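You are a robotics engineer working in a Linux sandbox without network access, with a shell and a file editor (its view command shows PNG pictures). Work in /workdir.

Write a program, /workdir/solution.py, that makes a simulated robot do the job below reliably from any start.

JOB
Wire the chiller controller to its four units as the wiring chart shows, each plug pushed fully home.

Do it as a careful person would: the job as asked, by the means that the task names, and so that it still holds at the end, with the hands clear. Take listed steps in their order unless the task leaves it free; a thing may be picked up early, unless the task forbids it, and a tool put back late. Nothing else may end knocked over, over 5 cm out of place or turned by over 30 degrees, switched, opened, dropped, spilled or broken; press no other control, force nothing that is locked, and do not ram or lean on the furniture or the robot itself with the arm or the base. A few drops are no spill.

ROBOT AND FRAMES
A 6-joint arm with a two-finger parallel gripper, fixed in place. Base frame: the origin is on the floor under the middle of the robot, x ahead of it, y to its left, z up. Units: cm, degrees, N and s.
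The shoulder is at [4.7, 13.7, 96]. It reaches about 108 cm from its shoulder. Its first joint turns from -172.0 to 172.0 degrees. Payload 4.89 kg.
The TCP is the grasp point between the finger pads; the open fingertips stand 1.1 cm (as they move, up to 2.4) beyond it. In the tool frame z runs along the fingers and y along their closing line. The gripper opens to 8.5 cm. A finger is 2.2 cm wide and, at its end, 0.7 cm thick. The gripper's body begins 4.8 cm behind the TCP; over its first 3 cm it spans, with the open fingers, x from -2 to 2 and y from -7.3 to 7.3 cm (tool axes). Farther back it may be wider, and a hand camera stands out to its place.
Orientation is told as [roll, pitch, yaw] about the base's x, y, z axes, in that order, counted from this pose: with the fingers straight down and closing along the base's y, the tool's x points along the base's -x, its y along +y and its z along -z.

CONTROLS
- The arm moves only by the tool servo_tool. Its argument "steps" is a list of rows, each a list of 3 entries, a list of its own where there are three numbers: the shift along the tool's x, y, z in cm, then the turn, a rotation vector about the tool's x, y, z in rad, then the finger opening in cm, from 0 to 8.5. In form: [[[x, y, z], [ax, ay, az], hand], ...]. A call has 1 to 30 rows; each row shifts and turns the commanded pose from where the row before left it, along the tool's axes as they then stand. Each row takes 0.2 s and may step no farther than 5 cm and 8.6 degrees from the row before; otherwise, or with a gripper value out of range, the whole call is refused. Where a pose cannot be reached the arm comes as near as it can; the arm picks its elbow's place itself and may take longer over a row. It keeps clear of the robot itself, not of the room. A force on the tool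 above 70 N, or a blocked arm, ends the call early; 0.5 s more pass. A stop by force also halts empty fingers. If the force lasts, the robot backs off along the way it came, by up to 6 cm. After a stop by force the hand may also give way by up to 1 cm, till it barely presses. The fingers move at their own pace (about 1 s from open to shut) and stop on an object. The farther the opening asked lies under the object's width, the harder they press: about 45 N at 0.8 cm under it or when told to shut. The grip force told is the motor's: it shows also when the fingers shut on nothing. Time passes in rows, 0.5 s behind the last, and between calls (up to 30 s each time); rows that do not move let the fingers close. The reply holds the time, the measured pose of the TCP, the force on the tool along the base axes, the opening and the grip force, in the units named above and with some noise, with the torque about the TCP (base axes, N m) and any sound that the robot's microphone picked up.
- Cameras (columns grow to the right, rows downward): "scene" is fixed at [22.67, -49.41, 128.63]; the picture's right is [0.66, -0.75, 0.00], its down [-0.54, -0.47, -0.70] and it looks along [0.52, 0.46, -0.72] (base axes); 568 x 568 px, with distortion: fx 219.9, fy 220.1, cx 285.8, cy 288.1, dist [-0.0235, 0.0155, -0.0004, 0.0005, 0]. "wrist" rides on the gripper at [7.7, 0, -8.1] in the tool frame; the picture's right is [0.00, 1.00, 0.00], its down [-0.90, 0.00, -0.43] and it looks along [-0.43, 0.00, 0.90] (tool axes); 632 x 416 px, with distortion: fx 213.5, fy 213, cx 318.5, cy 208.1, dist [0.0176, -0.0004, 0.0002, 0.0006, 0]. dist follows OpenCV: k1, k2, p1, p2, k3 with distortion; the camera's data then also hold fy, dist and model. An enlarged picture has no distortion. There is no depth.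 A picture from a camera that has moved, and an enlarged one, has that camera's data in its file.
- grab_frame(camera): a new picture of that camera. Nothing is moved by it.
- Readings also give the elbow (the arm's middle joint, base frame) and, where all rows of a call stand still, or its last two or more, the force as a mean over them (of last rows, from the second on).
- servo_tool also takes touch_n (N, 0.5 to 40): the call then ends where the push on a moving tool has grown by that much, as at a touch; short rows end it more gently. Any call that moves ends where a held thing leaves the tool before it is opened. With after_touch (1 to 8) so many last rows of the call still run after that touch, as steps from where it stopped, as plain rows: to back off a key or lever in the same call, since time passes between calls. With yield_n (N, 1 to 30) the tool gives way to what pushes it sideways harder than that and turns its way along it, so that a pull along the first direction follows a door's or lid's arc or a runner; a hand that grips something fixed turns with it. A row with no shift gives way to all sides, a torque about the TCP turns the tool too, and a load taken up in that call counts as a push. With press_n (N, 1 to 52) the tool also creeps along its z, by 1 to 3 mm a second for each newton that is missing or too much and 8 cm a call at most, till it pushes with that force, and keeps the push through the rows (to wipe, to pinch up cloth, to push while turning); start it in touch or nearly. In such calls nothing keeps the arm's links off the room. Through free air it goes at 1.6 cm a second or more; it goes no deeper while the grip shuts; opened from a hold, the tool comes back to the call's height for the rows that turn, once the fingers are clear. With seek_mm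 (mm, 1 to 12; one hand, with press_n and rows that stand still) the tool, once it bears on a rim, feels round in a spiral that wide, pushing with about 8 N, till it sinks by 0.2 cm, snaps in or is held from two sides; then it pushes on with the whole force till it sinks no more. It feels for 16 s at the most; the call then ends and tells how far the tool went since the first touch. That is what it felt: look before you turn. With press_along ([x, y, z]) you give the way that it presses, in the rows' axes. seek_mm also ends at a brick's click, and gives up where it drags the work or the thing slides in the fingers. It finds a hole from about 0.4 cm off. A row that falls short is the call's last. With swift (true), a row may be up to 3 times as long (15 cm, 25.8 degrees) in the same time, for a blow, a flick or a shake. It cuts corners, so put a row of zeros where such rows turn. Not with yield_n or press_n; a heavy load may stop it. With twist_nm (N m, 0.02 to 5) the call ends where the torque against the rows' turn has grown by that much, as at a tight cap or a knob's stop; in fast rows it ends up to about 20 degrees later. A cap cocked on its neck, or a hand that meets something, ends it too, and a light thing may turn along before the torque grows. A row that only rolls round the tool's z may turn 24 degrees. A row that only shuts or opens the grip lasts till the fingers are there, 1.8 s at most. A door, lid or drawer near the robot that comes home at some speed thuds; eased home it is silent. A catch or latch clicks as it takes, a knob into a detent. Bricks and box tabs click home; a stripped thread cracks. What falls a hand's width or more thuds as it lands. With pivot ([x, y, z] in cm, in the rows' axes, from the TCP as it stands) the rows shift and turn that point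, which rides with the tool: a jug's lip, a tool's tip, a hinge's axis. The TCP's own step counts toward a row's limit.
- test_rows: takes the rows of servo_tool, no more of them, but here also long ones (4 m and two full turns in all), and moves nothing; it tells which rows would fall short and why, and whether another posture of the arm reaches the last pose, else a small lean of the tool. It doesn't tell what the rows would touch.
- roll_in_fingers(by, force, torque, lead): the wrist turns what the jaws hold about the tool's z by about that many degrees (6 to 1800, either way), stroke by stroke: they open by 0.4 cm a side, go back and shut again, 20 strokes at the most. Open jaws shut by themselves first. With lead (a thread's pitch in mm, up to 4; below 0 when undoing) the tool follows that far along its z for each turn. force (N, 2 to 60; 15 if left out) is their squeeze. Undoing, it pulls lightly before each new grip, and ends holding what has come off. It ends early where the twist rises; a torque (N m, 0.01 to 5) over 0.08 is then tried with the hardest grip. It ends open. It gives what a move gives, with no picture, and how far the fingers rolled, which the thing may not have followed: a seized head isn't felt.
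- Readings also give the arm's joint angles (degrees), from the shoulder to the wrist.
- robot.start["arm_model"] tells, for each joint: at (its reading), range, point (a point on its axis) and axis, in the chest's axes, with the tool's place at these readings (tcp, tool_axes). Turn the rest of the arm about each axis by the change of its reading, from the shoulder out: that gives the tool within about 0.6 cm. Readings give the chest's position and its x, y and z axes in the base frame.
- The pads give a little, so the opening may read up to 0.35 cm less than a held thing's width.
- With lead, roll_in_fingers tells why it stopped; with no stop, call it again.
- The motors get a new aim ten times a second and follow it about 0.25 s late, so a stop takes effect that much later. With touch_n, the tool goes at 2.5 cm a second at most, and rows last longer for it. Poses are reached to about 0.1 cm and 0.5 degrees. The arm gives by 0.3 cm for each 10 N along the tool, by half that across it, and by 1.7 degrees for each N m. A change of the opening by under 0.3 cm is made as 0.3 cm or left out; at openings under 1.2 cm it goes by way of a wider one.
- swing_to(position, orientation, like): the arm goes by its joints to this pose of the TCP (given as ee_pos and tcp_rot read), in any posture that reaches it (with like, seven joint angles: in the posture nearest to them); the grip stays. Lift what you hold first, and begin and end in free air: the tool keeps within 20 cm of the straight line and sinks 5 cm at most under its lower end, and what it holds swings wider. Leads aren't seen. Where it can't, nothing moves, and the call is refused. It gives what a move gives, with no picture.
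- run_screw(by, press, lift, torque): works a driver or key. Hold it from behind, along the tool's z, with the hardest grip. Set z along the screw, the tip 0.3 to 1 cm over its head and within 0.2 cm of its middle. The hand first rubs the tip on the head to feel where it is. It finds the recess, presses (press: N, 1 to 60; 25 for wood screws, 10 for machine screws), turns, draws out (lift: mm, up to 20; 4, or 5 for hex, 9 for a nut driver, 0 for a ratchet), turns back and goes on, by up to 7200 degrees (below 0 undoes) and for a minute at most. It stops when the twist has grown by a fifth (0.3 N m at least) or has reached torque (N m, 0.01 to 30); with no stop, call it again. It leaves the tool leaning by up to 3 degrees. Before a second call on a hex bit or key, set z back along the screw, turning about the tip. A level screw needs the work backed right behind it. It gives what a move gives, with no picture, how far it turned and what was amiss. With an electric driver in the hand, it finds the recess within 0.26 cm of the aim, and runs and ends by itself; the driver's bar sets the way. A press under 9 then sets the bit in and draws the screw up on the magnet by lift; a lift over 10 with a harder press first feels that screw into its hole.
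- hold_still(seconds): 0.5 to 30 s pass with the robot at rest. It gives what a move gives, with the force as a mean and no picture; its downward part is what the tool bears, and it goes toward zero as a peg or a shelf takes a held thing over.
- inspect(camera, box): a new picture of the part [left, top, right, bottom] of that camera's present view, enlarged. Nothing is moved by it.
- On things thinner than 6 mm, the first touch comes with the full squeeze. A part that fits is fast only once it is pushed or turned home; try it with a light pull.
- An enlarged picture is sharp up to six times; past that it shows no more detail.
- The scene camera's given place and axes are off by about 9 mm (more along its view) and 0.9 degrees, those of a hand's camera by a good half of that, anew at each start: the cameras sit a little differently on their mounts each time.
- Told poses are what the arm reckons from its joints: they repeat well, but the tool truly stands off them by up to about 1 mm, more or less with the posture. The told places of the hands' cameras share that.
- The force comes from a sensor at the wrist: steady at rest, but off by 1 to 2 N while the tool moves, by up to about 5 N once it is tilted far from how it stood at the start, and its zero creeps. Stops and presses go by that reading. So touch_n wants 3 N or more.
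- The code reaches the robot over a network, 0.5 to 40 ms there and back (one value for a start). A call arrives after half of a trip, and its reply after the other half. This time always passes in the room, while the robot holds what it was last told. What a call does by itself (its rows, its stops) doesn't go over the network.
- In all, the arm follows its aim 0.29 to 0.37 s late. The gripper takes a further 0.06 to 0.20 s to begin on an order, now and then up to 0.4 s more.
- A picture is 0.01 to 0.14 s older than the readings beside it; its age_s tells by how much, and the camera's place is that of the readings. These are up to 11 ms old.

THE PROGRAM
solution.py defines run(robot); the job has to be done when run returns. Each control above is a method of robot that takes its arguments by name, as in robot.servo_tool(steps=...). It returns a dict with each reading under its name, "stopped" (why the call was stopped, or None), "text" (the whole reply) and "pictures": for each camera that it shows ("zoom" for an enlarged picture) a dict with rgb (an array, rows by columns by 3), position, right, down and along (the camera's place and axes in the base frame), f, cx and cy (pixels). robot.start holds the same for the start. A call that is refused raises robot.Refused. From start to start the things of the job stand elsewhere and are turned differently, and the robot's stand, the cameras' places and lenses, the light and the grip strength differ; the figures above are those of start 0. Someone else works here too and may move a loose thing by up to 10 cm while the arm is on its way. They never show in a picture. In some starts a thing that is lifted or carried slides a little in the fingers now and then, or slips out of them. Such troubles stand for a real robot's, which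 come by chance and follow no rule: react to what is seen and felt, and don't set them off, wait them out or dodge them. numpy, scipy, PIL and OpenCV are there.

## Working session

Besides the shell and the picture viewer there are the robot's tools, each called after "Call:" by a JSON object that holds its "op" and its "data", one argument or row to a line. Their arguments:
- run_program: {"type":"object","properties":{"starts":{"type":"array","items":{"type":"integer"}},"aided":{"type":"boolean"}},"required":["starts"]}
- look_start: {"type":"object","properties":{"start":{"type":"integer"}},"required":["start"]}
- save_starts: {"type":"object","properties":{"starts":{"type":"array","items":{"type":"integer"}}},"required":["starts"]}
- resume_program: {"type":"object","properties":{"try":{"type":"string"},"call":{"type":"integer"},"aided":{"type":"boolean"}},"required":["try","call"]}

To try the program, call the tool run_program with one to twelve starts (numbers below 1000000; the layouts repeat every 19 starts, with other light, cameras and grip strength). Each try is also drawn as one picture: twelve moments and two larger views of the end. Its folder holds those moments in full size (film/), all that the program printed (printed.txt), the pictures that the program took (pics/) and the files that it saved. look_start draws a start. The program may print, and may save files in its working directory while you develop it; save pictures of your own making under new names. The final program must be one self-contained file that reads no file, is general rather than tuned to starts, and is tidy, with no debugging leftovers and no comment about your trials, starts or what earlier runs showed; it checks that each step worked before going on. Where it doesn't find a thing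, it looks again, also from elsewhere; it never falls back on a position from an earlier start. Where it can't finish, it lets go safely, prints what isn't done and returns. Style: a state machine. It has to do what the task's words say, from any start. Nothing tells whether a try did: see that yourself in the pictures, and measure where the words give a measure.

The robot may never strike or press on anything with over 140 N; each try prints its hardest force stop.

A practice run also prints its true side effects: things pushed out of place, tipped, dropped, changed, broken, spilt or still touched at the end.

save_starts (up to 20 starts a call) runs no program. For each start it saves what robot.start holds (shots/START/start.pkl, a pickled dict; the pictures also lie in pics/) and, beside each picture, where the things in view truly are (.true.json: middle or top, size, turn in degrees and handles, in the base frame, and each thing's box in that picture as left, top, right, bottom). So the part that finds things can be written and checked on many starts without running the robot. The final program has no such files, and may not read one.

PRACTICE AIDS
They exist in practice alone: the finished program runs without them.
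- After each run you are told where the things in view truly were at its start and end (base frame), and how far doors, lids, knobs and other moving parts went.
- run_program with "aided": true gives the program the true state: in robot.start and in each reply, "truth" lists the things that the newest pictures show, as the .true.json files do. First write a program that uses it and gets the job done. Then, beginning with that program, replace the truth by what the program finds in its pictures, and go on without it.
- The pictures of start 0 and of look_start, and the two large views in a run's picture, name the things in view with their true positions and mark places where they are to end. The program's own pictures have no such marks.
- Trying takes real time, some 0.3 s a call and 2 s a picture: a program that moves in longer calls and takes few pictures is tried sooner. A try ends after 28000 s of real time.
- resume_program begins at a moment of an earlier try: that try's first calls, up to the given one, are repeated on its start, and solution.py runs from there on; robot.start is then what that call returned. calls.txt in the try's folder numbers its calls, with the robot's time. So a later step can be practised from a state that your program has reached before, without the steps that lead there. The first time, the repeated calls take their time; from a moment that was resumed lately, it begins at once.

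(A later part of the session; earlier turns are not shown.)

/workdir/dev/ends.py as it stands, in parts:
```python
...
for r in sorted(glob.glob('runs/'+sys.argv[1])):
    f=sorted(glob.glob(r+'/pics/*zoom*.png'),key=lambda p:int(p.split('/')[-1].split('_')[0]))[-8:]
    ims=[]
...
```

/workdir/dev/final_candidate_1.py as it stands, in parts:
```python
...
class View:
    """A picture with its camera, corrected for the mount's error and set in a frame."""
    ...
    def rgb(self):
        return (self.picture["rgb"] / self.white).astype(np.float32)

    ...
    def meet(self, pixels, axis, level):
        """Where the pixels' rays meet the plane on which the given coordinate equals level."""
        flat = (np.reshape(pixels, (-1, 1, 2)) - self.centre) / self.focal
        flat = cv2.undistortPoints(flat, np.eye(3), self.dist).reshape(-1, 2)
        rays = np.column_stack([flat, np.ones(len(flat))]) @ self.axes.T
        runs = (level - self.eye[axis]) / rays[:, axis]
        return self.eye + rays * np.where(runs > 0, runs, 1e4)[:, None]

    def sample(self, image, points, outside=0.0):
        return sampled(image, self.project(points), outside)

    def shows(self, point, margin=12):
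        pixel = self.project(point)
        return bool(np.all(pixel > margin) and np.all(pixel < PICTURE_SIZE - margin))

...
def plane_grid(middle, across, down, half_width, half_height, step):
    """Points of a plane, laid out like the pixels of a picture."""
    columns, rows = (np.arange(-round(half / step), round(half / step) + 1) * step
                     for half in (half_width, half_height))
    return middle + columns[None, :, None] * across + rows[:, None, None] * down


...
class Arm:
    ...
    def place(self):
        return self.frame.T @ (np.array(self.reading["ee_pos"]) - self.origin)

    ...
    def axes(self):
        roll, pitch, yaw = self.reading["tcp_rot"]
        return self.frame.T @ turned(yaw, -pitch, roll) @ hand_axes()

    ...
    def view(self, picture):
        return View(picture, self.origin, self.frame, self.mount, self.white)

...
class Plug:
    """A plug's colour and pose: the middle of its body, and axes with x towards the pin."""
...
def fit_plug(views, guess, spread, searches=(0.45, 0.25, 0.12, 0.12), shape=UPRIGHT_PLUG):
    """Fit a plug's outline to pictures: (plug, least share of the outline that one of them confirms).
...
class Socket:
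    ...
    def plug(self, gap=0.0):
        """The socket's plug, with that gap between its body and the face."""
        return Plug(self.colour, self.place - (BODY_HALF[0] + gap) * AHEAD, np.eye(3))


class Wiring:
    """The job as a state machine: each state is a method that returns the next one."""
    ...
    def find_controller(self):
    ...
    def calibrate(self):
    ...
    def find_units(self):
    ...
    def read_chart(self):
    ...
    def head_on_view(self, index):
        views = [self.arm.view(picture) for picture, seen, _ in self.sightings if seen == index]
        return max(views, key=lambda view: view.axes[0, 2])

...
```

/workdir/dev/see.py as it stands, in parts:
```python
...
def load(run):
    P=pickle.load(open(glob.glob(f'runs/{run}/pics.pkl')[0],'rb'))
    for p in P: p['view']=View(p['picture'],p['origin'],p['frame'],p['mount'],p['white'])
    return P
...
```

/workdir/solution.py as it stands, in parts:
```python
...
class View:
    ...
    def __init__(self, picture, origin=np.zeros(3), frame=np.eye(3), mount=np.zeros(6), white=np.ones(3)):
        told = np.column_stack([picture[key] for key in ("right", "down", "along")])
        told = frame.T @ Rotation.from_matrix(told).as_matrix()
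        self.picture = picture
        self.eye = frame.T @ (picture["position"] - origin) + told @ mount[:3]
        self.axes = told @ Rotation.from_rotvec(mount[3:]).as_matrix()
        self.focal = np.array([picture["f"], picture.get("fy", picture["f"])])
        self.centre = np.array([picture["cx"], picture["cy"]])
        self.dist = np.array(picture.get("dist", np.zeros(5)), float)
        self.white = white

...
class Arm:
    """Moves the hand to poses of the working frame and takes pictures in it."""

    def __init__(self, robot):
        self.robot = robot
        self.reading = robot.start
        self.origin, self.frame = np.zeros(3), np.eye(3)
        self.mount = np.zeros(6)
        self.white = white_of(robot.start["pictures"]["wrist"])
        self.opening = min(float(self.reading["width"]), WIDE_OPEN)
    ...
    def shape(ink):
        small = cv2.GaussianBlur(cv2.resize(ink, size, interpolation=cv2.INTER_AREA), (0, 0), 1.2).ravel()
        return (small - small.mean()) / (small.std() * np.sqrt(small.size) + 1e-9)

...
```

View /tmp/ends.png

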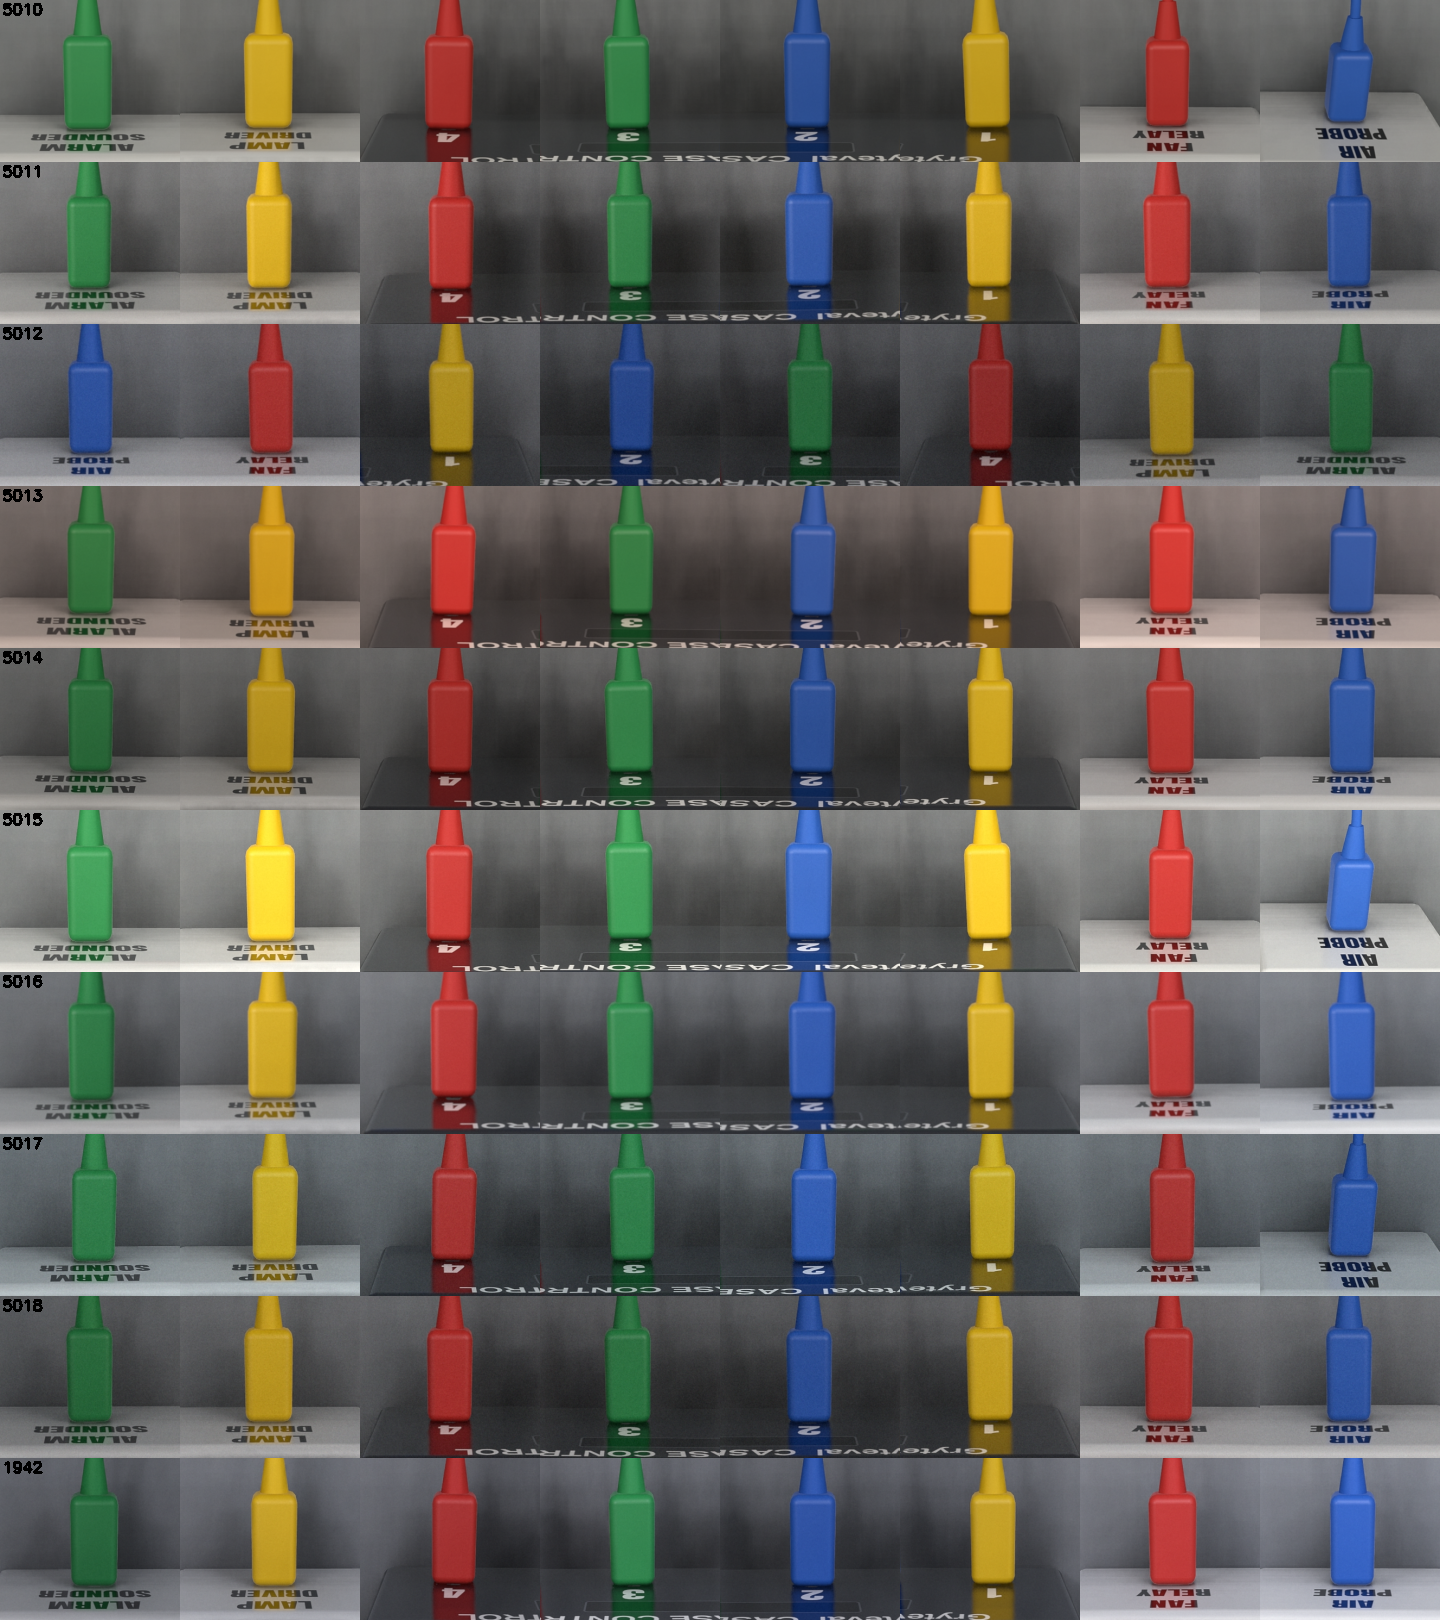

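View /tmp/charts.png

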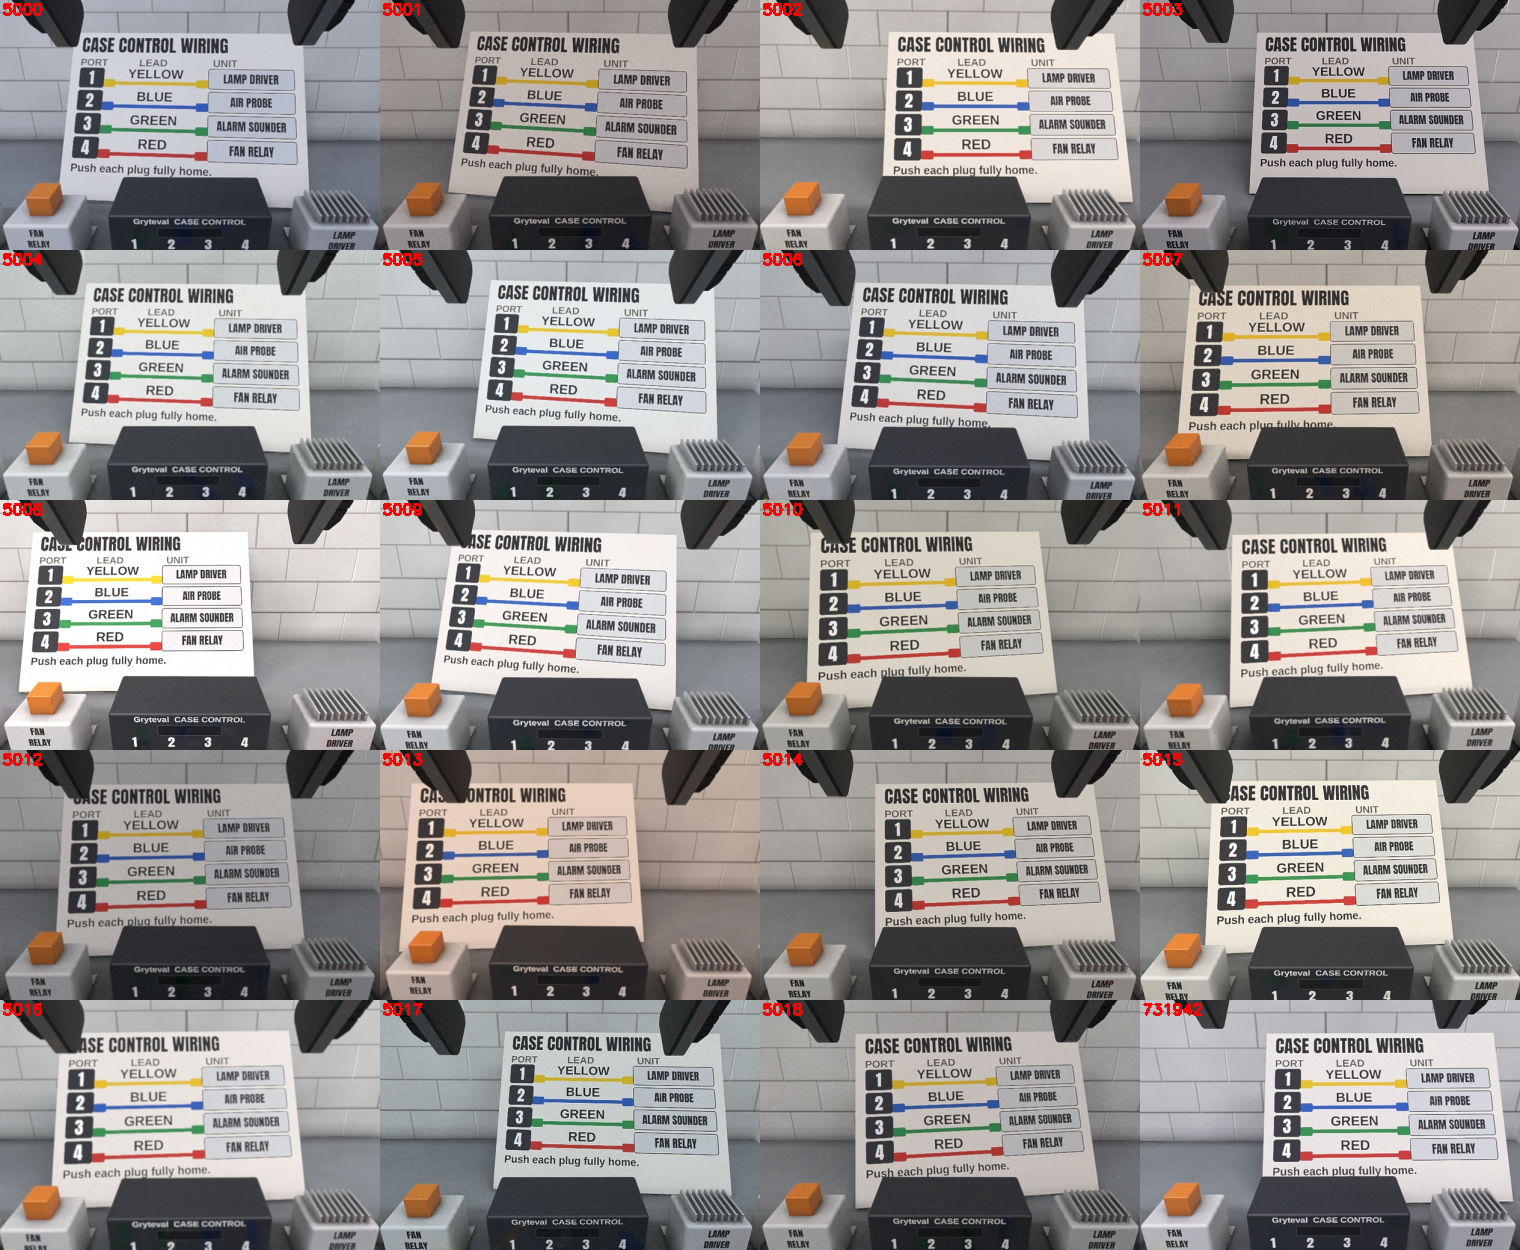

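```bash
cd /workdir && cmp solution.py runs/025_start5016/solution.py && cmp solution.py runs/024_start5000/solution.py && echo same
rm -f /tmp/z.png; python3 - <<'EOF'
import glob,cv2,numpy as np,json
ims=[]
for r,k in (('025_start5016',2),('025_start5016',3),('024_start5006',2),('025_start5014',2)):
    f=sorted(glob.glob('runs/'+r+'/pics/*zoom*.png'),key=lambda p:int(p.split('/')[-1].split('_')[0]))[-8:]
    im=cv2.imread(f[k]); h,w=im.shape[:2]; j=json.load(open(f[k][:-3]+'json'))
    print(r,f[k],im.shape,j.get('f'),j.get('position'))
    c=cv2.resize(im[int(.55*h):int(.85*h),w//2-int(.2*h):w//2+int(.2*h)],(400,300),interpolation=cv2.INTER_CUBIC); cv2.putText(c,r[-4:],(2,14),0,.5,(255,255,255),2); ims.append(c)
cv2.imwrite('/tmp/z.png',np.hstack(ims))
for r in sorted(glob.glob('runs/02[45]_*')):
    L=[l.split() for l in open(r+'/calls.txt') if l[0].isdigit()]
    print(r, 'pictures', sum(l[3]=='inspect' for l in L), 'other words', {w for l in L for w in l[4:]})
EOF
```

```text
same
025_start5016 runs/025_start5016/pics/559_zoom.png (415, 632, 3) 1289.9 [52.98, -35.7, 105.14]
025_start5016 runs/025_start5016/pics/561_zoom.png (415, 632, 3) 1277.4 [56.07, -32.56, 105.04]
024_start5006 runs/024_start5006/pics/510_zoom.png (415, 632, 3) 1289.0 [59.98, -42.66, 104.92]
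025_start5014 runs/025_start5014/pics/481_zoom.png (415, 632, 3) 1276.7 [56.58, -38.99, 104.96]
runs/024_start5000 pictures 118 other words set()
runs/024_start5001 pictures 112 other words set()
runs/024_start5002 pictures 112 other words set()
runs/024_start5003 pictures 112 other words set()
runs/024_start5004 pictures 112 other words set()
runs/024_start5005 pictures 119 other words set()
runs/024_start5006 pictures 119 other words set()
runs/024_start5007 pictures 112 other words set()
runs/024_start5008 pictures 126 other words set()
runs/024_start5009 pictures 133 other words set()
runs/025_start5010 pictures 132 other words set()
runs/025_start5011 pictures 118 other words set()
runs/025_start5012 pictures 146 other words set()
runs/025_start5013 pictures 112 other words set()
runs/025_start5014 pictures 112 other words set()
runs/025_start5015 pictures 112 other words set()
runs/025_start5016 pictures 133 other words set()
runs/025_start5017 pictures 111 other words set()
runs/025_start5018 pictures 112 other words set()
runs/025_start731942 pictures 112 other words set()
```

View /tmp/z.png

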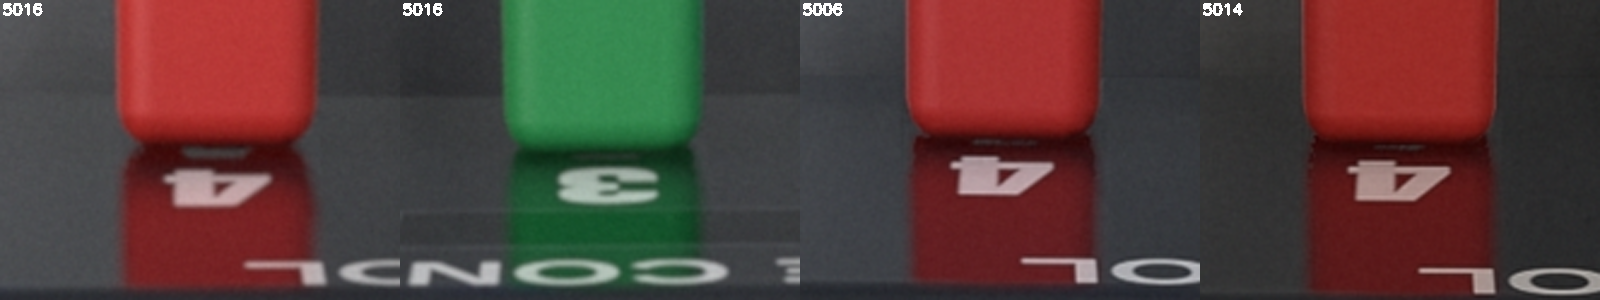

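```bash
cd /workdir && cat > dev/gaps.py <<'EOF'
import sys,glob,pickle,re,ast,importlib.util,numpy as np,cv2
spec=importlib.util.spec_from_file_location('S','/workdir/dev/final_candidate_1.py'); S=importlib.util.module_from_spec(spec); spec.loader.exec_module(S)
UP,LEFT,AHEAD=S.UP,S.LEFT,S.AHEAD
def face(view,p,port,dx=0,dy=0):
    mid,hw,hh=(2.1,1.3,1.5) if port else (2.65,3.2,1.9)
    g=S.plane_grid(p+mid*UP+dx*AHEAD+dy*LEFT,-LEFT,-UP,hw,hh,0.04)
    f=view.sample(view.rgb.min(axis=2) if port else view.rgb.max(axis=2),g)
    f=cv2.GaussianBlur(f,(0,0),1.0,sigmaY=4); f-=f.mean(axis=0,keepdims=True)
    return f/np.linalg.norm(f)
for r in sorted(sum((glob.glob('runs/'+a) for a in sys.argv[1:]),[])):
    P=pickle.load(open(r+'/pics.pkl','rb')); log=open(r+'/log.txt').read()
    socks=ast.literal_eval(re.search(r"\[\('yellow'.*",log).group(0))
    last=P[-1]; V=lambda d:S.View(d['picture'],last['origin'],last['frame'],last['mount'],last['white'])
    cal=[V(d) for d in P if d['state'] in('calibrate','find_units')]
    chk=[d for d in P if d['state']=='check'][-8:]
    out={}
    for d in chk:
        v=V(d); c=v.meet(S.PICTURE_SIZE/2,2,3.0)[0]
        i=int(np.argmin([abs(s[1][1]-c[1]) for s in socks])); col,p=socks[i]; p=np.array(p); port=i<4
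        ref=max((u for u in cal if u.shows(p,20) and u.shows(p+4*UP,5) and np.linalg.norm(u.eye-p)<30),key=lambda u:u.axes[0,2])
        t=face(ref,p,port)
        best=max(((face(v,p,port,dx,dy)*t).sum(),dx,dy) for dx in np.arange(-.16,.161,.01) for dy in np.arange(-.16,.161,.04))
        home=S.Plug(col,p-1.5*AHEAD,np.eye(3)); plug,cf=S.fit_plug([v],home,S.SEATED_SPREAD)
        raw=home.place[0]-plug.place[0]
        out[i]=f'{raw:+.2f}>{raw+best[1]:+.2f}({best[0]:.1f})'
    print(r[5:],' '.join(out.get(i,'-') for i in range(8)),'snag' if 'snagging' in log else '')
EOF
python3 dev/gaps.py '019_*' '021_*' '023_*' '018_*'
```

```text
Still running in the background as job /tmp/bash_jobs.1000/031abb1833fd (pid 8321).
```

```bash
cat /tmp/bash_jobs.1000/031abb1833fd/stdout /tmp/bash_jobs.1000/031abb1833fd/stderr
```

```text
018_start100 -0.04>+0.04(1.0) -0.00>+0.05(1.0) -0.01>+0.05(1.0) +0.01>+0.06(1.0) -0.02>+0.02(0.9) -0.02>+0.07(0.9) -0.03>+0.03(0.9) +0.01>+0.05(0.9) 
018_start101 +0.01>+0.04(1.0) +0.03>+0.04(1.0) +0.02>+0.07(1.0) +0.04>+0.05(1.0) -0.01>+0.03(0.9) +0.02>+0.06(0.9) +0.02>+0.03(0.9) +0.10>+0.06(1.0) 
018_start102 -0.00>+0.06(1.0) +0.03>+0.07(1.0) +0.07>+0.09(1.0) +0.12>+0.14(1.0) +0.01>+0.03(0.9) +0.04>+0.07(0.9) +0.02>+0.03(0.9) +0.01>+0.03(0.9) 
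018_start103 +0.00>+0.05(1.0) +0.06>+0.10(1.0) -0.00>+0.05(1.0) -0.01>+0.05(1.0) +0.05>+0.10(1.0) -0.03>+0.02(0.9) -0.01>+0.03(0.9) -0.04>+0.02(1.0) 
018_start104 -0.02>+0.04(1.0) -0.01>+0.05(1.0) +0.02>+0.06(1.0) +0.02>+0.05(1.0) +0.03>+0.09(0.9) -0.01>+0.03(0.9) +0.05>+0.10(0.9) +0.02>+0.06(1.0) 
018_start105 +0.02>+0.05(1.0) -0.01>+0.05(1.0) -0.02>+0.05(1.0) -0.01>+0.04(1.0) -0.02>+0.03(0.9) -0.01>+0.03(0.9) +0.08>+0.12(0.8) -0.04>+0.03(0.9) 
018_start106 +0.01>+0.03(1.0) +0.08>+0.10(1.0) +0.05>+0.09(1.0) +0.04>+0.11(1.0) -0.05>+0.02(0.9) +0.01>+0.03(0.9) -0.04>+0.02(0.9) -0.03>+0.03(1.0) snag
018_start107 -0.02>+0.04(1.0) +0.01>+0.07(1.0) +0.02>+0.07(1.0) +0.03>+0.11(1.0) -0.06>+0.02(0.9) -0.07>+0.02(0.9) -0.05>+0.02(0.8) -0.01>+0.02(0.9) 
018_start108 +0.02>+0.05(1.0) -0.05>+0.04(1.0) +0.06>+0.14(1.0) +0.02>+0.10(1.0) -0.04>+0.01(1.0) +0.00>+0.06(0.9) +0.02>+0.07(0.9) +0.04>+0.10(1.0) 
018_start109 +0.03>+0.06(1.0) +0.10>+0.13(1.0) +0.00>+0.05(1.0) +0.03>+0.06(1.0) -0.01>+0.03(0.9) +0.08>+0.08(0.9) -0.02>+0.04(0.9) +0.01>+0.04(0.9) 
019_start110 -0.00>+0.05(1.0) +0.02>+0.05(1.0) +0.04>+0.05(1.0) +0.06>+0.05(1.0) +0.00>+0.02(0.9) +0.02>+0.05(0.9) +0.07>+0.04(0.9) +0.05>+0.03(0.9) 
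019_start111 -0.02>+0.05(1.0) -0.01>+0.04(1.0) -0.04>+0.05(1.0) +0.01>+0.05(1.0) -0.05>+0.01(0.9) -0.01>+0.02(0.9) -0.01>+0.02(0.9) -0.05>+0.01(0.9) 
019_start112 -0.03>+0.05(1.0) +0.02>+0.04(1.0) -0.00>+0.05(1.0) -0.01>+0.05(1.0) -0.05>+0.02(0.9) -0.02>+0.03(0.9) +0.01>+0.03(0.9) -0.04>+0.01(0.9) 
019_start113 +0.01>+0.05(1.0) +0.01>+0.05(1.0) -0.02>+0.03(1.0) -0.02>+0.04(1.0) +0.02>+0.03(1.0) -0.02>+0.02(0.9) -0.02>+0.04(0.9) -0.03>+0.02(1.0) 
019_start114 +0.02>+0.05(1.0) +0.01>+0.03(1.0) -0.00>+0.03(1.0) +0.04>+0.10(1.0) -0.02>+0.03(0.9) +0.03>+0.05(0.9) +0.02>+0.04(0.9) -0.04>+0.03(0.9) snag
019_start115 +0.03>+0.06(1.0) +0.01>+0.05(1.0) +0.04>+0.07(1.0) +0.04>+0.07(1.0) +0.06>+0.03(1.0) +0.02>+0.02(0.9) +0.03>+0.03(0.9) +0.03>+0.03(1.0) snag
019_start116 -0.05>+0.03(1.0) -0.06>+0.04(1.0) -0.02>+0.04(1.0) -0.03>+0.04(1.0) -0.05>+0.02(0.9) -0.01>+0.03(0.9) -0.02>+0.04(0.9) -0.03>+0.02(1.0) 
019_start117 +0.04>+0.04(1.0) +0.01>+0.04(1.0) -0.02>+0.04(1.0) -0.01>+0.06(1.0) -0.07>+0.00(1.0) -0.05>+0.01(0.9) -0.04>+0.02(0.9) -0.01>+0.03(1.0) 
019_start118 +0.04>+0.04(1.0) +0.04>+0.05(1.0) +0.02>+0.04(1.0) +0.01>+0.05(1.0) -0.01>+0.02(0.9) +0.04>+0.03(0.9) +0.03>+0.04(0.9) +0.01>+0.04(1.0) 
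019_start119 +0.02>+0.04(1.0) +0.00>+0.03(1.0) -0.02>+0.05(1.0) -0.01>+0.05(1.0) -0.05>+0.04(0.9) +0.04>+0.03(0.9) +0.00>+0.03(0.9) -0.02>+0.02(1.0) 
021_start128 -0.01>+0.04(1.0) -0.01>+0.04(1.0) +0.04>+0.08(1.0) +0.05>+0.10(1.0) -0.01>+0.01(0.9) +0.02>+0.04(0.9) -0.01>+0.03(0.9) -0.03>+0.01(0.9) 
021_start129 +0.04>+0.06(1.0) +0.07>+0.10(1.0) +0.00>+0.05(1.0) +0.03>+0.10(1.0) +0.01>+0.02(0.9) -0.00>+0.06(0.9) -0.03>+0.03(0.9) -0.02>+0.02(1.0) 
021_start130 +0.05>+0.09(1.0) -0.00>+0.05(1.0) -0.02>+0.05(1.0) +0.01>+0.04(1.0) +0.01>+0.02(1.0) -0.00>+0.03(0.9) +0.03>+0.05(0.9) -0.01>+0.02(1.0) 
021_start131 -0.02>+0.05(1.0) +0.01>+0.06(1.0) +0.01>+0.06(1.0) +0.01>+0.04(1.0) -0.01>+0.01(0.9) -0.03>+0.03(0.9) -0.03>+0.03(0.9) -0.06>+0.03(0.9) 
021_start132 -0.02>+0.04(1.0) +0.00>+0.05(1.0) -0.00>+0.06(1.0) -0.01>+0.05(1.0) -0.02>+0.04(1.0) -0.02>+0.03(0.9) -0.03>+0.03(0.9) +0.00>+0.02(1.0) 
021_start133 -0.03>+0.04(1.0) +0.02>+0.04(1.0) -0.02>+0.04(1.0) -0.01>+0.03(1.0) -0.03>+0.01(0.9) -0.03>+0.02(0.9) -0.06>+0.03(0.9) -0.06>+0.01(0.9) 
021_start134 -0.05>+0.04(1.0) -0.06>+0.03(1.0) -0.08>+0.03(1.0) -0.04>+0.05(1.0) -0.08>+0.01(1.0) -0.07>+0.03(0.9) -0.09>+0.03(0.8) -0.07>+0.01(0.9) 
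021_start135 -0.01>+0.05(1.0) +0.02>+0.07(1.0) +0.00>+0.03(1.0) +0.01>+0.05(1.0) +0.03>+0.03(0.9) -0.02>+0.02(0.9) +0.05>+0.04(0.9) -0.03>+0.02(0.9) 
021_start136 +0.00>+0.08(1.0) -0.03>+0.05(1.0) -0.01>+0.09(1.0) -0.02>+0.05(1.0) -0.05>+0.03(1.0) -0.04>+0.03(0.9) -0.03>+0.04(0.9) -0.05>+0.01(1.0) 
021_start137 -0.01>+0.05(1.0) -0.00>+0.04(1.0) -0.01>+0.05(1.0) -0.04>+0.03(1.0) -0.01>+0.02(0.9) +0.01>+0.04(0.9) +0.01>+0.03(0.9) -0.06>+0.03(1.0) 
023_start144 -0.03>+0.05(1.0) -0.02>+0.04(1.0) -0.04>+0.04(1.0) -0.00>+0.07(1.0) +0.01>+0.06(0.9) -0.04>+0.02(0.9) -0.02>+0.03(0.9) -0.06>+0.03(1.0) 
023_start145 -0.01>+0.04(1.0) +0.01>+0.05(1.0) +0.00>+0.04(1.0) +0.02>+0.05(1.0) +0.02>+0.06(1.0) +0.03>+0.03(0.9) +0.01>+0.03(0.9) +0.02>+0.05(1.0) 
023_start146 +0.03>+0.06(1.0) +0.04>+0.05(1.0) +0.05>+0.04(1.0) +0.04>+0.07(1.0) +0.07>+0.06(1.0) +0.03>+0.03(0.9) +0.04>+0.05(0.9) +0.06>+0.07(1.0) 
023_start147 +0.03>+0.06(1.0) +0.06>+0.09(1.0) +0.01>+0.05(1.0) -0.03>+0.04(1.0) -0.02>+0.06(0.9) -0.03>+0.03(0.9) -0.01>+0.03(0.9) +0.06>+0.06(1.0) 
023_start148 -0.05>+0.04(1.0) -0.02>+0.04(1.0) -0.01>+0.04(1.0) +0.01>+0.05(1.0) -0.02>+0.04(0.9) -0.05>+0.02(0.9) +0.01>+0.03(0.9) -0.04>+0.04(0.9) 
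023_start149 +0.01>+0.05(1.0) -0.00>+0.04(1.0) -0.01>+0.05(1.0) +0.02>+0.05(1.0) +0.04>+0.06(1.0) -0.01>+0.03(0.9) -0.02>+0.03(0.9) +0.05>+0.06(1.0) 
```

```bash
cd /workdir && grep -A22 -m2 "push_again" runs/023_start146/log.txt | cut -c1-130 | head -60; echo ......; python3 - <<'EOF'
import re,glob,numpy as np
for r in ['019_start114','021_start128','021_start129','021_start130','021_start136','019_start116']:
    t=open('runs/'+r+'/log.txt').read()
    print(r)
    for m in re.finditer(r'\d+ push_home call.*?(?=\n\d+ )',t,re.S):
        tgt=re.findall(r'-> \S+ \[(.*?)\]',t[:m.start()])[-1].split()[1]
        g=re.findall(r'gap (\S+) F \[\s*(\S+)\s+(\S+)\s+(\S+?)\s*\]',m.group(0))
        print('  y',tgt.rjust(7),' '.join(f'{a}/{float(b):.0f}' for a,b,c,d in g[-7:]),'| side',g[-1][2:], )
EOF
```

```text
116 push_again call 454 t 1142.5
      gap 0.04 F [ 0.15 -2.93 -0.58] yz [-0.14  0.05] w 1.72 
   width 1.72 36.7 F [ 0.15 -2.93 -0.58] off [-0.04 -0.11 -0.08]
      gap 0.04 F [-3.39 -2.11 -0.31] yz [-0.13  0.05] w 1.72 
      gap 0.03 F [-10.69  -3.33   0.7 ] yz [-0.15  0.05] w 1.72 
      gap 0.04 F [-19.18  -2.15   2.12] yz [-0.14  0.05] w 1.72 
      gap 0.04 F [-23.42  -1.29   2.68] yz [-0.14  0.04] w 1.68 
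      gap 0.02 F [-29.14  -0.38   1.64] yz [-0.16  0.02] w 1.68 
      gap 0.02 F [-34.74  -1.48   2.88] yz [-0.16 -0.  ] w 1.68 
      gap -0.02 F [-39.27  -0.59   3.3 ] yz [-0.16 -0.06] w 1.68 
      gap -0.05 F [-44.88   0.47   2.76] yz [-0.16 -0.1 ] w 1.72 
      gap -0.13 F [-46.96  -1.03   2.79] yz [-0.18 -0.1 ] w 1.72 
      gap -0.12 F [-6.51  0.81 -4.98] yz [-0.19 -0.08] w 1.72 
      gap -0.11 F [-2.18  0.28 -7.13] yz [-0.17 -0.08] w 1.72 
117 release call 470 t 1169.3
118 rise call 472 t 1173.5
119 survey call 473 t 1178.7
120 choose call 481 t 1186.8
   loose 
   -> g(-1.6,-30.0,2.98|-0,0) None None course None
121 check call 481 t 1186.8
122 push_again call 483 t 1190.2
      gap 0.07 F [-0.71 -3.19 -0.26] yz [-0.14 -0.02] w 1.6 
   width 1.6 36.9 F [-0.71 -3.19 -0.26] off [-0.01 -0.16 -0.05]
      gap 0.07 F [-6.   -3.6   0.62] yz [-0.14 -0.02] w 1.6 
      gap 0.07 F [-13.72  -6.7    1.14] yz [-0.14 -0.02] w 1.6 
      gap 0.06 F [-17.62  -4.53   1.36] yz [-0.14 -0.02] w 1.6 
      gap 0.07 F [-23.39  -5.05   1.7 ] yz [-0.14 -0.03] w 1.6 
      gap 0.07 F [-28.22  -5.13   0.88] yz [-0.15 -0.02] w 1.6 
      gap 0.06 F [-31.45  -2.67   1.22] yz [-0.15 -0.03] w 1.6 
      gap 0.06 F [-37.06  -4.78   2.53] yz [-0.15 -0.06] w 1.6 
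      gap 0.02 F [-40.    -2.35   2.38] yz [-0.13 -0.1 ] w 1.6 
      gap -0.01 F [-44.85  -2.15   1.64] yz [-0.13 -0.13] w 1.6 
      gap -0.07 F [-47.39  -2.44   2.26] yz [-0.13 -0.16] w 1.6 
      gap -0.07 F [-9.39  8.1  -5.21] yz [-0.13 -0.12] w 1.6 
      gap -0.06 F [-3.42  8.81 -5.3 ] yz [-0.13 -0.12] w 1.6 
123 release call 500 t 1218.5
124 rise call 502 t 1222.9
125 survey call 503 t 1228.1
126 choose call 511 t 1236.2
   loose 
   -> b(-1.5,30.0,2.98|-0,-0) None None course None
127 check call 511 t 1236.2
128 push_again call 513 t 1239.8
......
019_start114
  y     6.6 0.35/-16 0.02/-12 -0.06/-15 -0.07/-21 -0.07/-28 -0.07/-5 -0.07/-1 | side ('1.64', '-2.72')
  y  -17.98 0.32/-18 -0.08/-12 -0.08/-18 -0.08/-21 -0.09/-29 -0.09/-5 -0.09/-3 | side ('1.29', '-3.55')
  y    -6.6 0.33/-16 0.10/-16 -0.09/-16 -0.10/-22 -0.09/-29 -0.09/-5 -0.10/-2 | side ('1.48', '-3.38')
  y   18.01 0.28/-25 -0.10/-19 -0.10/-25 -0.10/-32 -0.10/-38 -0.11/-5 -0.11/-4 | side ('2.03', '-4.42')
  y    -2.2 0.32/-15 -0.04/-12 -0.15/-14 -0.16/-20 -0.15/-27 -0.16/-4 -0.16/-3 | side ('0.66', '-1.93')
  y    -30. 0.25/-22 -0.16/-16 -0.16/-22 -0.16/-30 -0.15/-33 -0.16/-5 -0.16/-3 | side ('0.81', '-2.89')
  y     2.2 0.36/-16 0.07/-14 -0.06/-18 -0.06/-23 -0.06/-29 -0.06/-6 -0.07/-3 | side ('1.77', '-1.93')
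  y   30.01 -0.02/-12 -0.18/-13 -0.18/-19 -0.18/-24 -0.18/-30 -0.19/-5 -0.19/-3 | side ('2.', '-2.91')
021_start128
  y     6.6 0.11/-10 -0.06/-12 -0.05/-18 -0.06/-24 -0.06/-29 -0.07/-5 -0.07/-4 | side ('1.31', '-1.83')
  y    -18. 0.37/-19 0.08/-15 -0.06/-16 -0.06/-25 -0.07/-31 -0.06/-3 -0.06/-2 | side ('-1.4', '-3.86')
  y     2.2 0.37/-25 -0.04/-20 -0.04/-26 -0.04/-32 -0.06/-38 -0.08/-3 -0.08/-3 | side ('1.5', '-5.17')
  y   29.99 0.17/-12 -0.03/-12 -0.03/-16 -0.04/-23 -0.04/-28 -0.05/-6 -0.05/-2 | side ('1.78', '-1.78')
  y    -6.6 0.44/-16 0.34/-17 0.33/-23 0.32/-28 0.33/-34 0.35/-7 0.35/-2 | side ('0.2', '-3.62')
  y   17.98 0.38/-23 0.00/-18 -0.03/-22 -0.02/-29 -0.04/-35 -0.04/-6 -0.04/-0 | side ('3.23', '-3.83')
  y    -2.2 0.14/-25 0.13/-28 -0.15/-25 -0.19/-29 -0.21/-34 -0.22/-6 -0.22/-3 | side ('0.99', '-4.72')
  y    -30. 0.27/-23 -0.11/-18 -0.11/-24 -0.11/-30 -0.14/-35 -0.18/-2 -0.17/-2 | side ('1.24', '-3.65')
021_start129
  y    -6.6 0.23/-14 -0.07/-17 -0.16/-13 -0.18/-19 -0.18/-26 -0.18/-3 -0.18/-2 | side ('-0.74', '-3.16')
  y   18.03 0.14/-10 0.01/-10 -0.00/-15 0.00/-21 -0.01/-28 0.01/-6 0.00/-2 | side ('0.75', '-2.53')
  y     6.6 0.30/-13 0.02/-12 -0.16/-14 -0.16/-20 -0.15/-26 -0.16/-3 -0.16/-3 | side ('0.92', '-1.3')
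  y  -17.99 0.26/-16 -0.06/-13 -0.15/-16 -0.15/-23 -0.16/-29 -0.16/-3 -0.16/-0 | side ('-0.33', '-2.7')
  y    -2.2 0.37/-17 0.01/-13 -0.03/-17 -0.04/-22 -0.05/-29 -0.06/-2 -0.04/-3 | side ('-0.59', '-1.65')
  y    -30. 0.26/-19 -0.06/-15 -0.13/-20 -0.13/-26 -0.17/-32 -0.18/-5 -0.17/-2 | side ('-1.19', '-3.94')
  y     2.2 0.46/-14 0.24/-13 0.06/-13 0.06/-19 0.04/-24 0.06/-6 0.06/-1 | side ('-0.82', '-2.91')
  y   30.02 0.35/-21 0.29/-24 -0.10/-20 -0.10/-27 -0.11/-33 -0.11/-5 -0.12/-2 | side ('2.86', '-2.72')
021_start130
  y    -6.6 0.33/-18 0.01/-15 -0.05/-17 -0.04/-24 -0.05/-29 -0.05/-6 -0.06/-3 | side ('0.29', '-2.39')
  y   18.01 0.37/-20 0.01/-16 -0.06/-17 -0.06/-22 -0.07/-29 -0.06/-7 -0.06/-3 | side ('2.3', '-3.17')
  y     6.6 0.21/-13 0.12/-16 -0.14/-14 -0.21/-18 -0.23/-24 -0.23/-6 -0.24/0 | side ('1.68', '-2.97')
  y  -17.99 0.54/-16 0.20/-12 0.12/-15 0.11/-20 0.10/-27 0.12/-4 0.12/-4 | side ('1.45', '-2.34')
  y    -2.2 0.19/-14 -0.14/-10 -0.18/-15 -0.18/-21 -0.18/-26 -0.19/-6 -0.19/-3 | side ('0.54', '-2.2')
  y  -29.99 0.32/-25 -0.08/-19 -0.08/-24 -0.09/-29 -0.09/-35 -0.12/-6 -0.12/-2 | side ('-0.03', '-4.84')
  y     2.2 0.23/-14 -0.06/-11 -0.12/-15 -0.12/-22 -0.12/-28 -0.12/-4 -0.12/-4 | side ('1.72', '-1.57')
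  y     30. 0.38/-19 0.01/-14 -0.03/-18 -0.02/-24 -0.04/-30 -0.03/-6 -0.04/-3 | side ('4.76', '-2.99')
021_start136
  y     6.6 0.36/-22 -0.06/-18 -0.22/-18 -0.22/-21 -0.22/-28 -0.22/-7 -0.22/-3 | side ('1.21', '-2.18')
  y  -17.99 0.34/-22 -0.04/-19 -0.09/-22 -0.09/-28 -0.09/-35 -0.09/-3 -0.10/-3 | side ('-0.58', '-4.03')
  y    -6.6 0.23/-10 0.00/-8 -0.00/-12 -0.01/-19 -0.00/-25 0.00/-5 0.00/-2 | side ('1.19', '-1.65')
  y   17.98 0.36/-22 -0.02/-16 -0.02/-21 -0.03/-27 -0.02/-34 -0.02/-5 -0.02/-2 | side ('4.4', '-2.23')
  y    -2.2 0.46/-13 0.20/-10 0.11/-15 0.10/-21 0.10/-26 0.11/-4 0.12/-2 | side ('1.52', '-2.51')
  y  -29.99 0.35/-23 -0.05/-17 -0.05/-23 -0.05/-30 -0.06/-37 -0.06/-3 -0.06/-3 | side ('-0.49', '-2.75')
  y     2.2 0.34/-22 -0.05/-16 -0.04/-22 -0.05/-28 -0.04/-34 -0.05/-5 -0.05/-2 | side ('1.95', '-3.85')
  y   29.99 0.16/-11 0.11/-13 0.15/-19 0.14/-21 0.14/-28 0.15/-8 0.16/-1 | side ('3.9', '-1.42')
019_start116
  y    -2.2 0.27/-21 -0.10/-16 -0.10/-22 -0.10/-29 -0.10/-36 -0.11/-4 -0.11/-3 | side ('0.4', '-2.45')
  y  -29.98 0.39/-20 0.00/-14 0.00/-19 -0.00/-26 -0.01/-32 0.00/-3 -0.00/-1 | side ('-1.29', '-3.29')
  y    -6.6 0.41/-20 0.35/-24 -0.02/-20 -0.01/-27 -0.02/-33 -0.02/-4 -0.03/-1 | side ('1.87', '-3.4')
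  y   17.99 0.30/-17 -0.03/-14 -0.07/-17 -0.08/-23 -0.07/-29 -0.08/-4 -0.08/-4 | side ('1.98', '-1.5')
  y     6.6 0.33/-28 -0.04/-23 -0.05/-29 -0.05/-35 -0.06/-41 -0.07/-7 -0.06/-1 | side ('2.99', '-4.16')
  y  -17.99 0.46/-16 0.16/-15 0.01/-15 -0.02/-19 -0.02/-26 -0.01/-4 -0.02/-4 | side ('0.29', '-1.9')
  y     2.2 0.12/-12 -0.09/-12 -0.09/-17 -0.09/-24 -0.09/-31 -0.09/-3 -0.09/-2 | side ('0.76', '-3.04')
  y   29.98 0.38/-24 -0.04/-19 -0.05/-22 -0.05/-29 -0.05/-34 -0.05/-7 -0.05/-1 | side ('3.36', '-3.6')
```

```bash
cd /workdir && cat > dev/final_gaps.py <<'EOF'
import os; os.environ['OMP_NUM_THREADS']=os.environ['OPENBLAS_NUM_THREADS']='1'
import sys,glob,json,types,importlib.util,numpy as np,cv2
cv2.setNumThreads(1)
spec=importlib.util.spec_from_file_location('S','/workdir/dev/final_candidate_1.py'); S=importlib.util.module_from_spec(spec); spec.loader.exec_module(S)
UP,LEFT,AHEAD=S.UP,S.LEFT,S.AHEAD
def load(p):
    j=json.load(open(p[:-3]+'json')); j={k:np.array(v) if isinstance(v,list) else v for k,v in j.items()}; j['rgb']=cv2.imread(p)[...,::-1]; return j
def face(view,img,p,port,dx=0,dy=0):
    mid,hw,hh=(2.1,1.3,1.5) if port else (2.65,3.2,1.9)
    f=view.sample(img,S.plane_grid(p+mid*UP+dx*AHEAD+dy*LEFT,-LEFT,-UP,hw,hh,0.06))
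    f=cv2.GaussianBlur(f,(0,0),0.7,sigmaY=2.7); f-=f.mean(axis=0,keepdims=True); return f/np.linalg.norm(f)
for r in sorted(glob.glob('runs/'+sys.argv[1])):
    Z=sorted(glob.glob(r+'/pics/*zoom*.png'),key=lambda p:int(p.split('/')[-1].split('_')[0]))
    queue=[load(p) for p in [r+'/pics/002_wrist.png']+Z[:22]]
    w0=load(r+'/pics/000_wrist.png')
    robot=types.SimpleNamespace(start=dict(pictures=dict(wrist=w0,scene=load(r+'/pics/000_scene.png')),width=8.5,ee_pos=[50,0,100],tcp_rot=[0,0,0]))
    w=S.Wiring(robot); w.travel=lambda *a:None; w.arm.look=lambda *a:w.arm.view(queue.pop(0)); w.arm.grip=lambda o:None
    try:
        w.find_controller(); w.calibrate(); w.find_units(); w.read_chart()
    except Exception as e: print(r,'replay failed',repr(e)); continue
    out={}
    for p in Z[-8:]:
        v=w.arm.view(load(p)); c=v.meet(S.PICTURE_SIZE/2,2,3.0)[0]
        i=int(np.argmin([abs(s.place[1]-c[1]) for s in w.sockets])); s=w.sockets[i]; ref=w.head_on_view(i)
        pick=lambda u:u.rgb.min(axis=2) if s.is_port else u.rgb.max(axis=2)
        t=face(ref,pick(ref),s.place,s.is_port); img=pick(v)
        best=max(((face(v,img,s.place,s.is_port,dx,dy)*t).sum(),dx) for dx in np.arange(-.14,.141,.01) for dy in np.arange(-.15,.151,.05))
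        plug,_=S.fit_plug([v],s.plug(),S.SEATED_SPREAD)
        out[i]=10*(s.plug().place[0]-plug.place[0]+best[1]-(0.045 if s.is_port else 0.025))
    print(r[5:],'mm over flush:',' '.join(f'{out[i]:+.1f}' for i in sorted(out)),flush=True)
EOF
timeout 560 python3 dev/final_gaps.py '02[45]_*'
```

```text
024_start5000 mm over flush: +0.2 +0.1 +0.0 +0.1 -0.1 +0.0 -0.0 +0.1
024_start5001 mm over flush: +0.1 +0.0 -0.0 +0.1 -0.1 -0.1 -0.1 -0.1
024_start5002 mm over flush: -0.1 -0.0 -0.0 -0.1 +0.0 +0.1 +0.1 -0.2
024_start5003 mm over flush: +0.0 +0.0 +0.0 -0.1 +0.2 +0.3 +0.1 +0.2
024_start5004 mm over flush: +0.1 +0.1 +0.1 -0.0 +0.1 +0.2 +0.0 +0.0
024_start5005 mm over flush: -0.0 +0.1 -0.1 +0.4 +0.2 -0.1 +0.0 -0.3
024_start5006 mm over flush: +0.3 +0.1 -0.0 +0.1 +0.0 +0.2 -0.0 +0.2
024_start5007 mm over flush: -0.0 -0.1 -0.0 -0.0 +0.0 -0.1 +0.1 -0.0
024_start5008 mm over flush: -0.0 +0.1 +0.1 +0.1 +0.0 +0.3 +0.1 +0.1
024_start5009 mm over flush: +0.1 +0.1 -0.0 -0.2 -0.1 -0.1 +0.0 +0.1
025_start5010 mm over flush: +0.4 -0.1 -0.1 +0.1 -0.3 +0.0 +0.1 +0.1
025_start5011 mm over flush: -0.1 +0.0 -0.0 +0.0 +0.0 +0.2 +0.1 -0.0
025_start5012 mm over flush: +0.1 -0.0 -0.1 +0.7 -0.0 +0.1 +0.1 -0.1
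025_start5013 mm over flush: +0.0 +0.1 -0.0 +0.1 +0.2 +0.1 +0.0 +0.1
025_start5014 mm over flush: +0.0 -0.0 +0.2 -0.0 +0.1 +0.1 +0.2 -0.1
025_start5015 mm over flush: +0.0 -0.1 -0.0 +0.0 +0.1 -0.2 +0.1 -0.1
025_start5016 mm over flush: +0.2 +0.1 +0.0 +0.6 +0.0 +0.3 +0.2 +0.1
025_start5017 mm over flush: +0.1 +0.1 +0.1 +0.1 -0.1 -0.0 +0.0 -0.1
025_start5018 mm over flush: -0.0 -0.1 -0.0 -0.1 -0.1 +0.1 +0.0 -0.1
025_start731942 mm over flush: +0.0 -0.1 -0.2 +0.0 -0.1 +0.0 -0.1 -0.1
```

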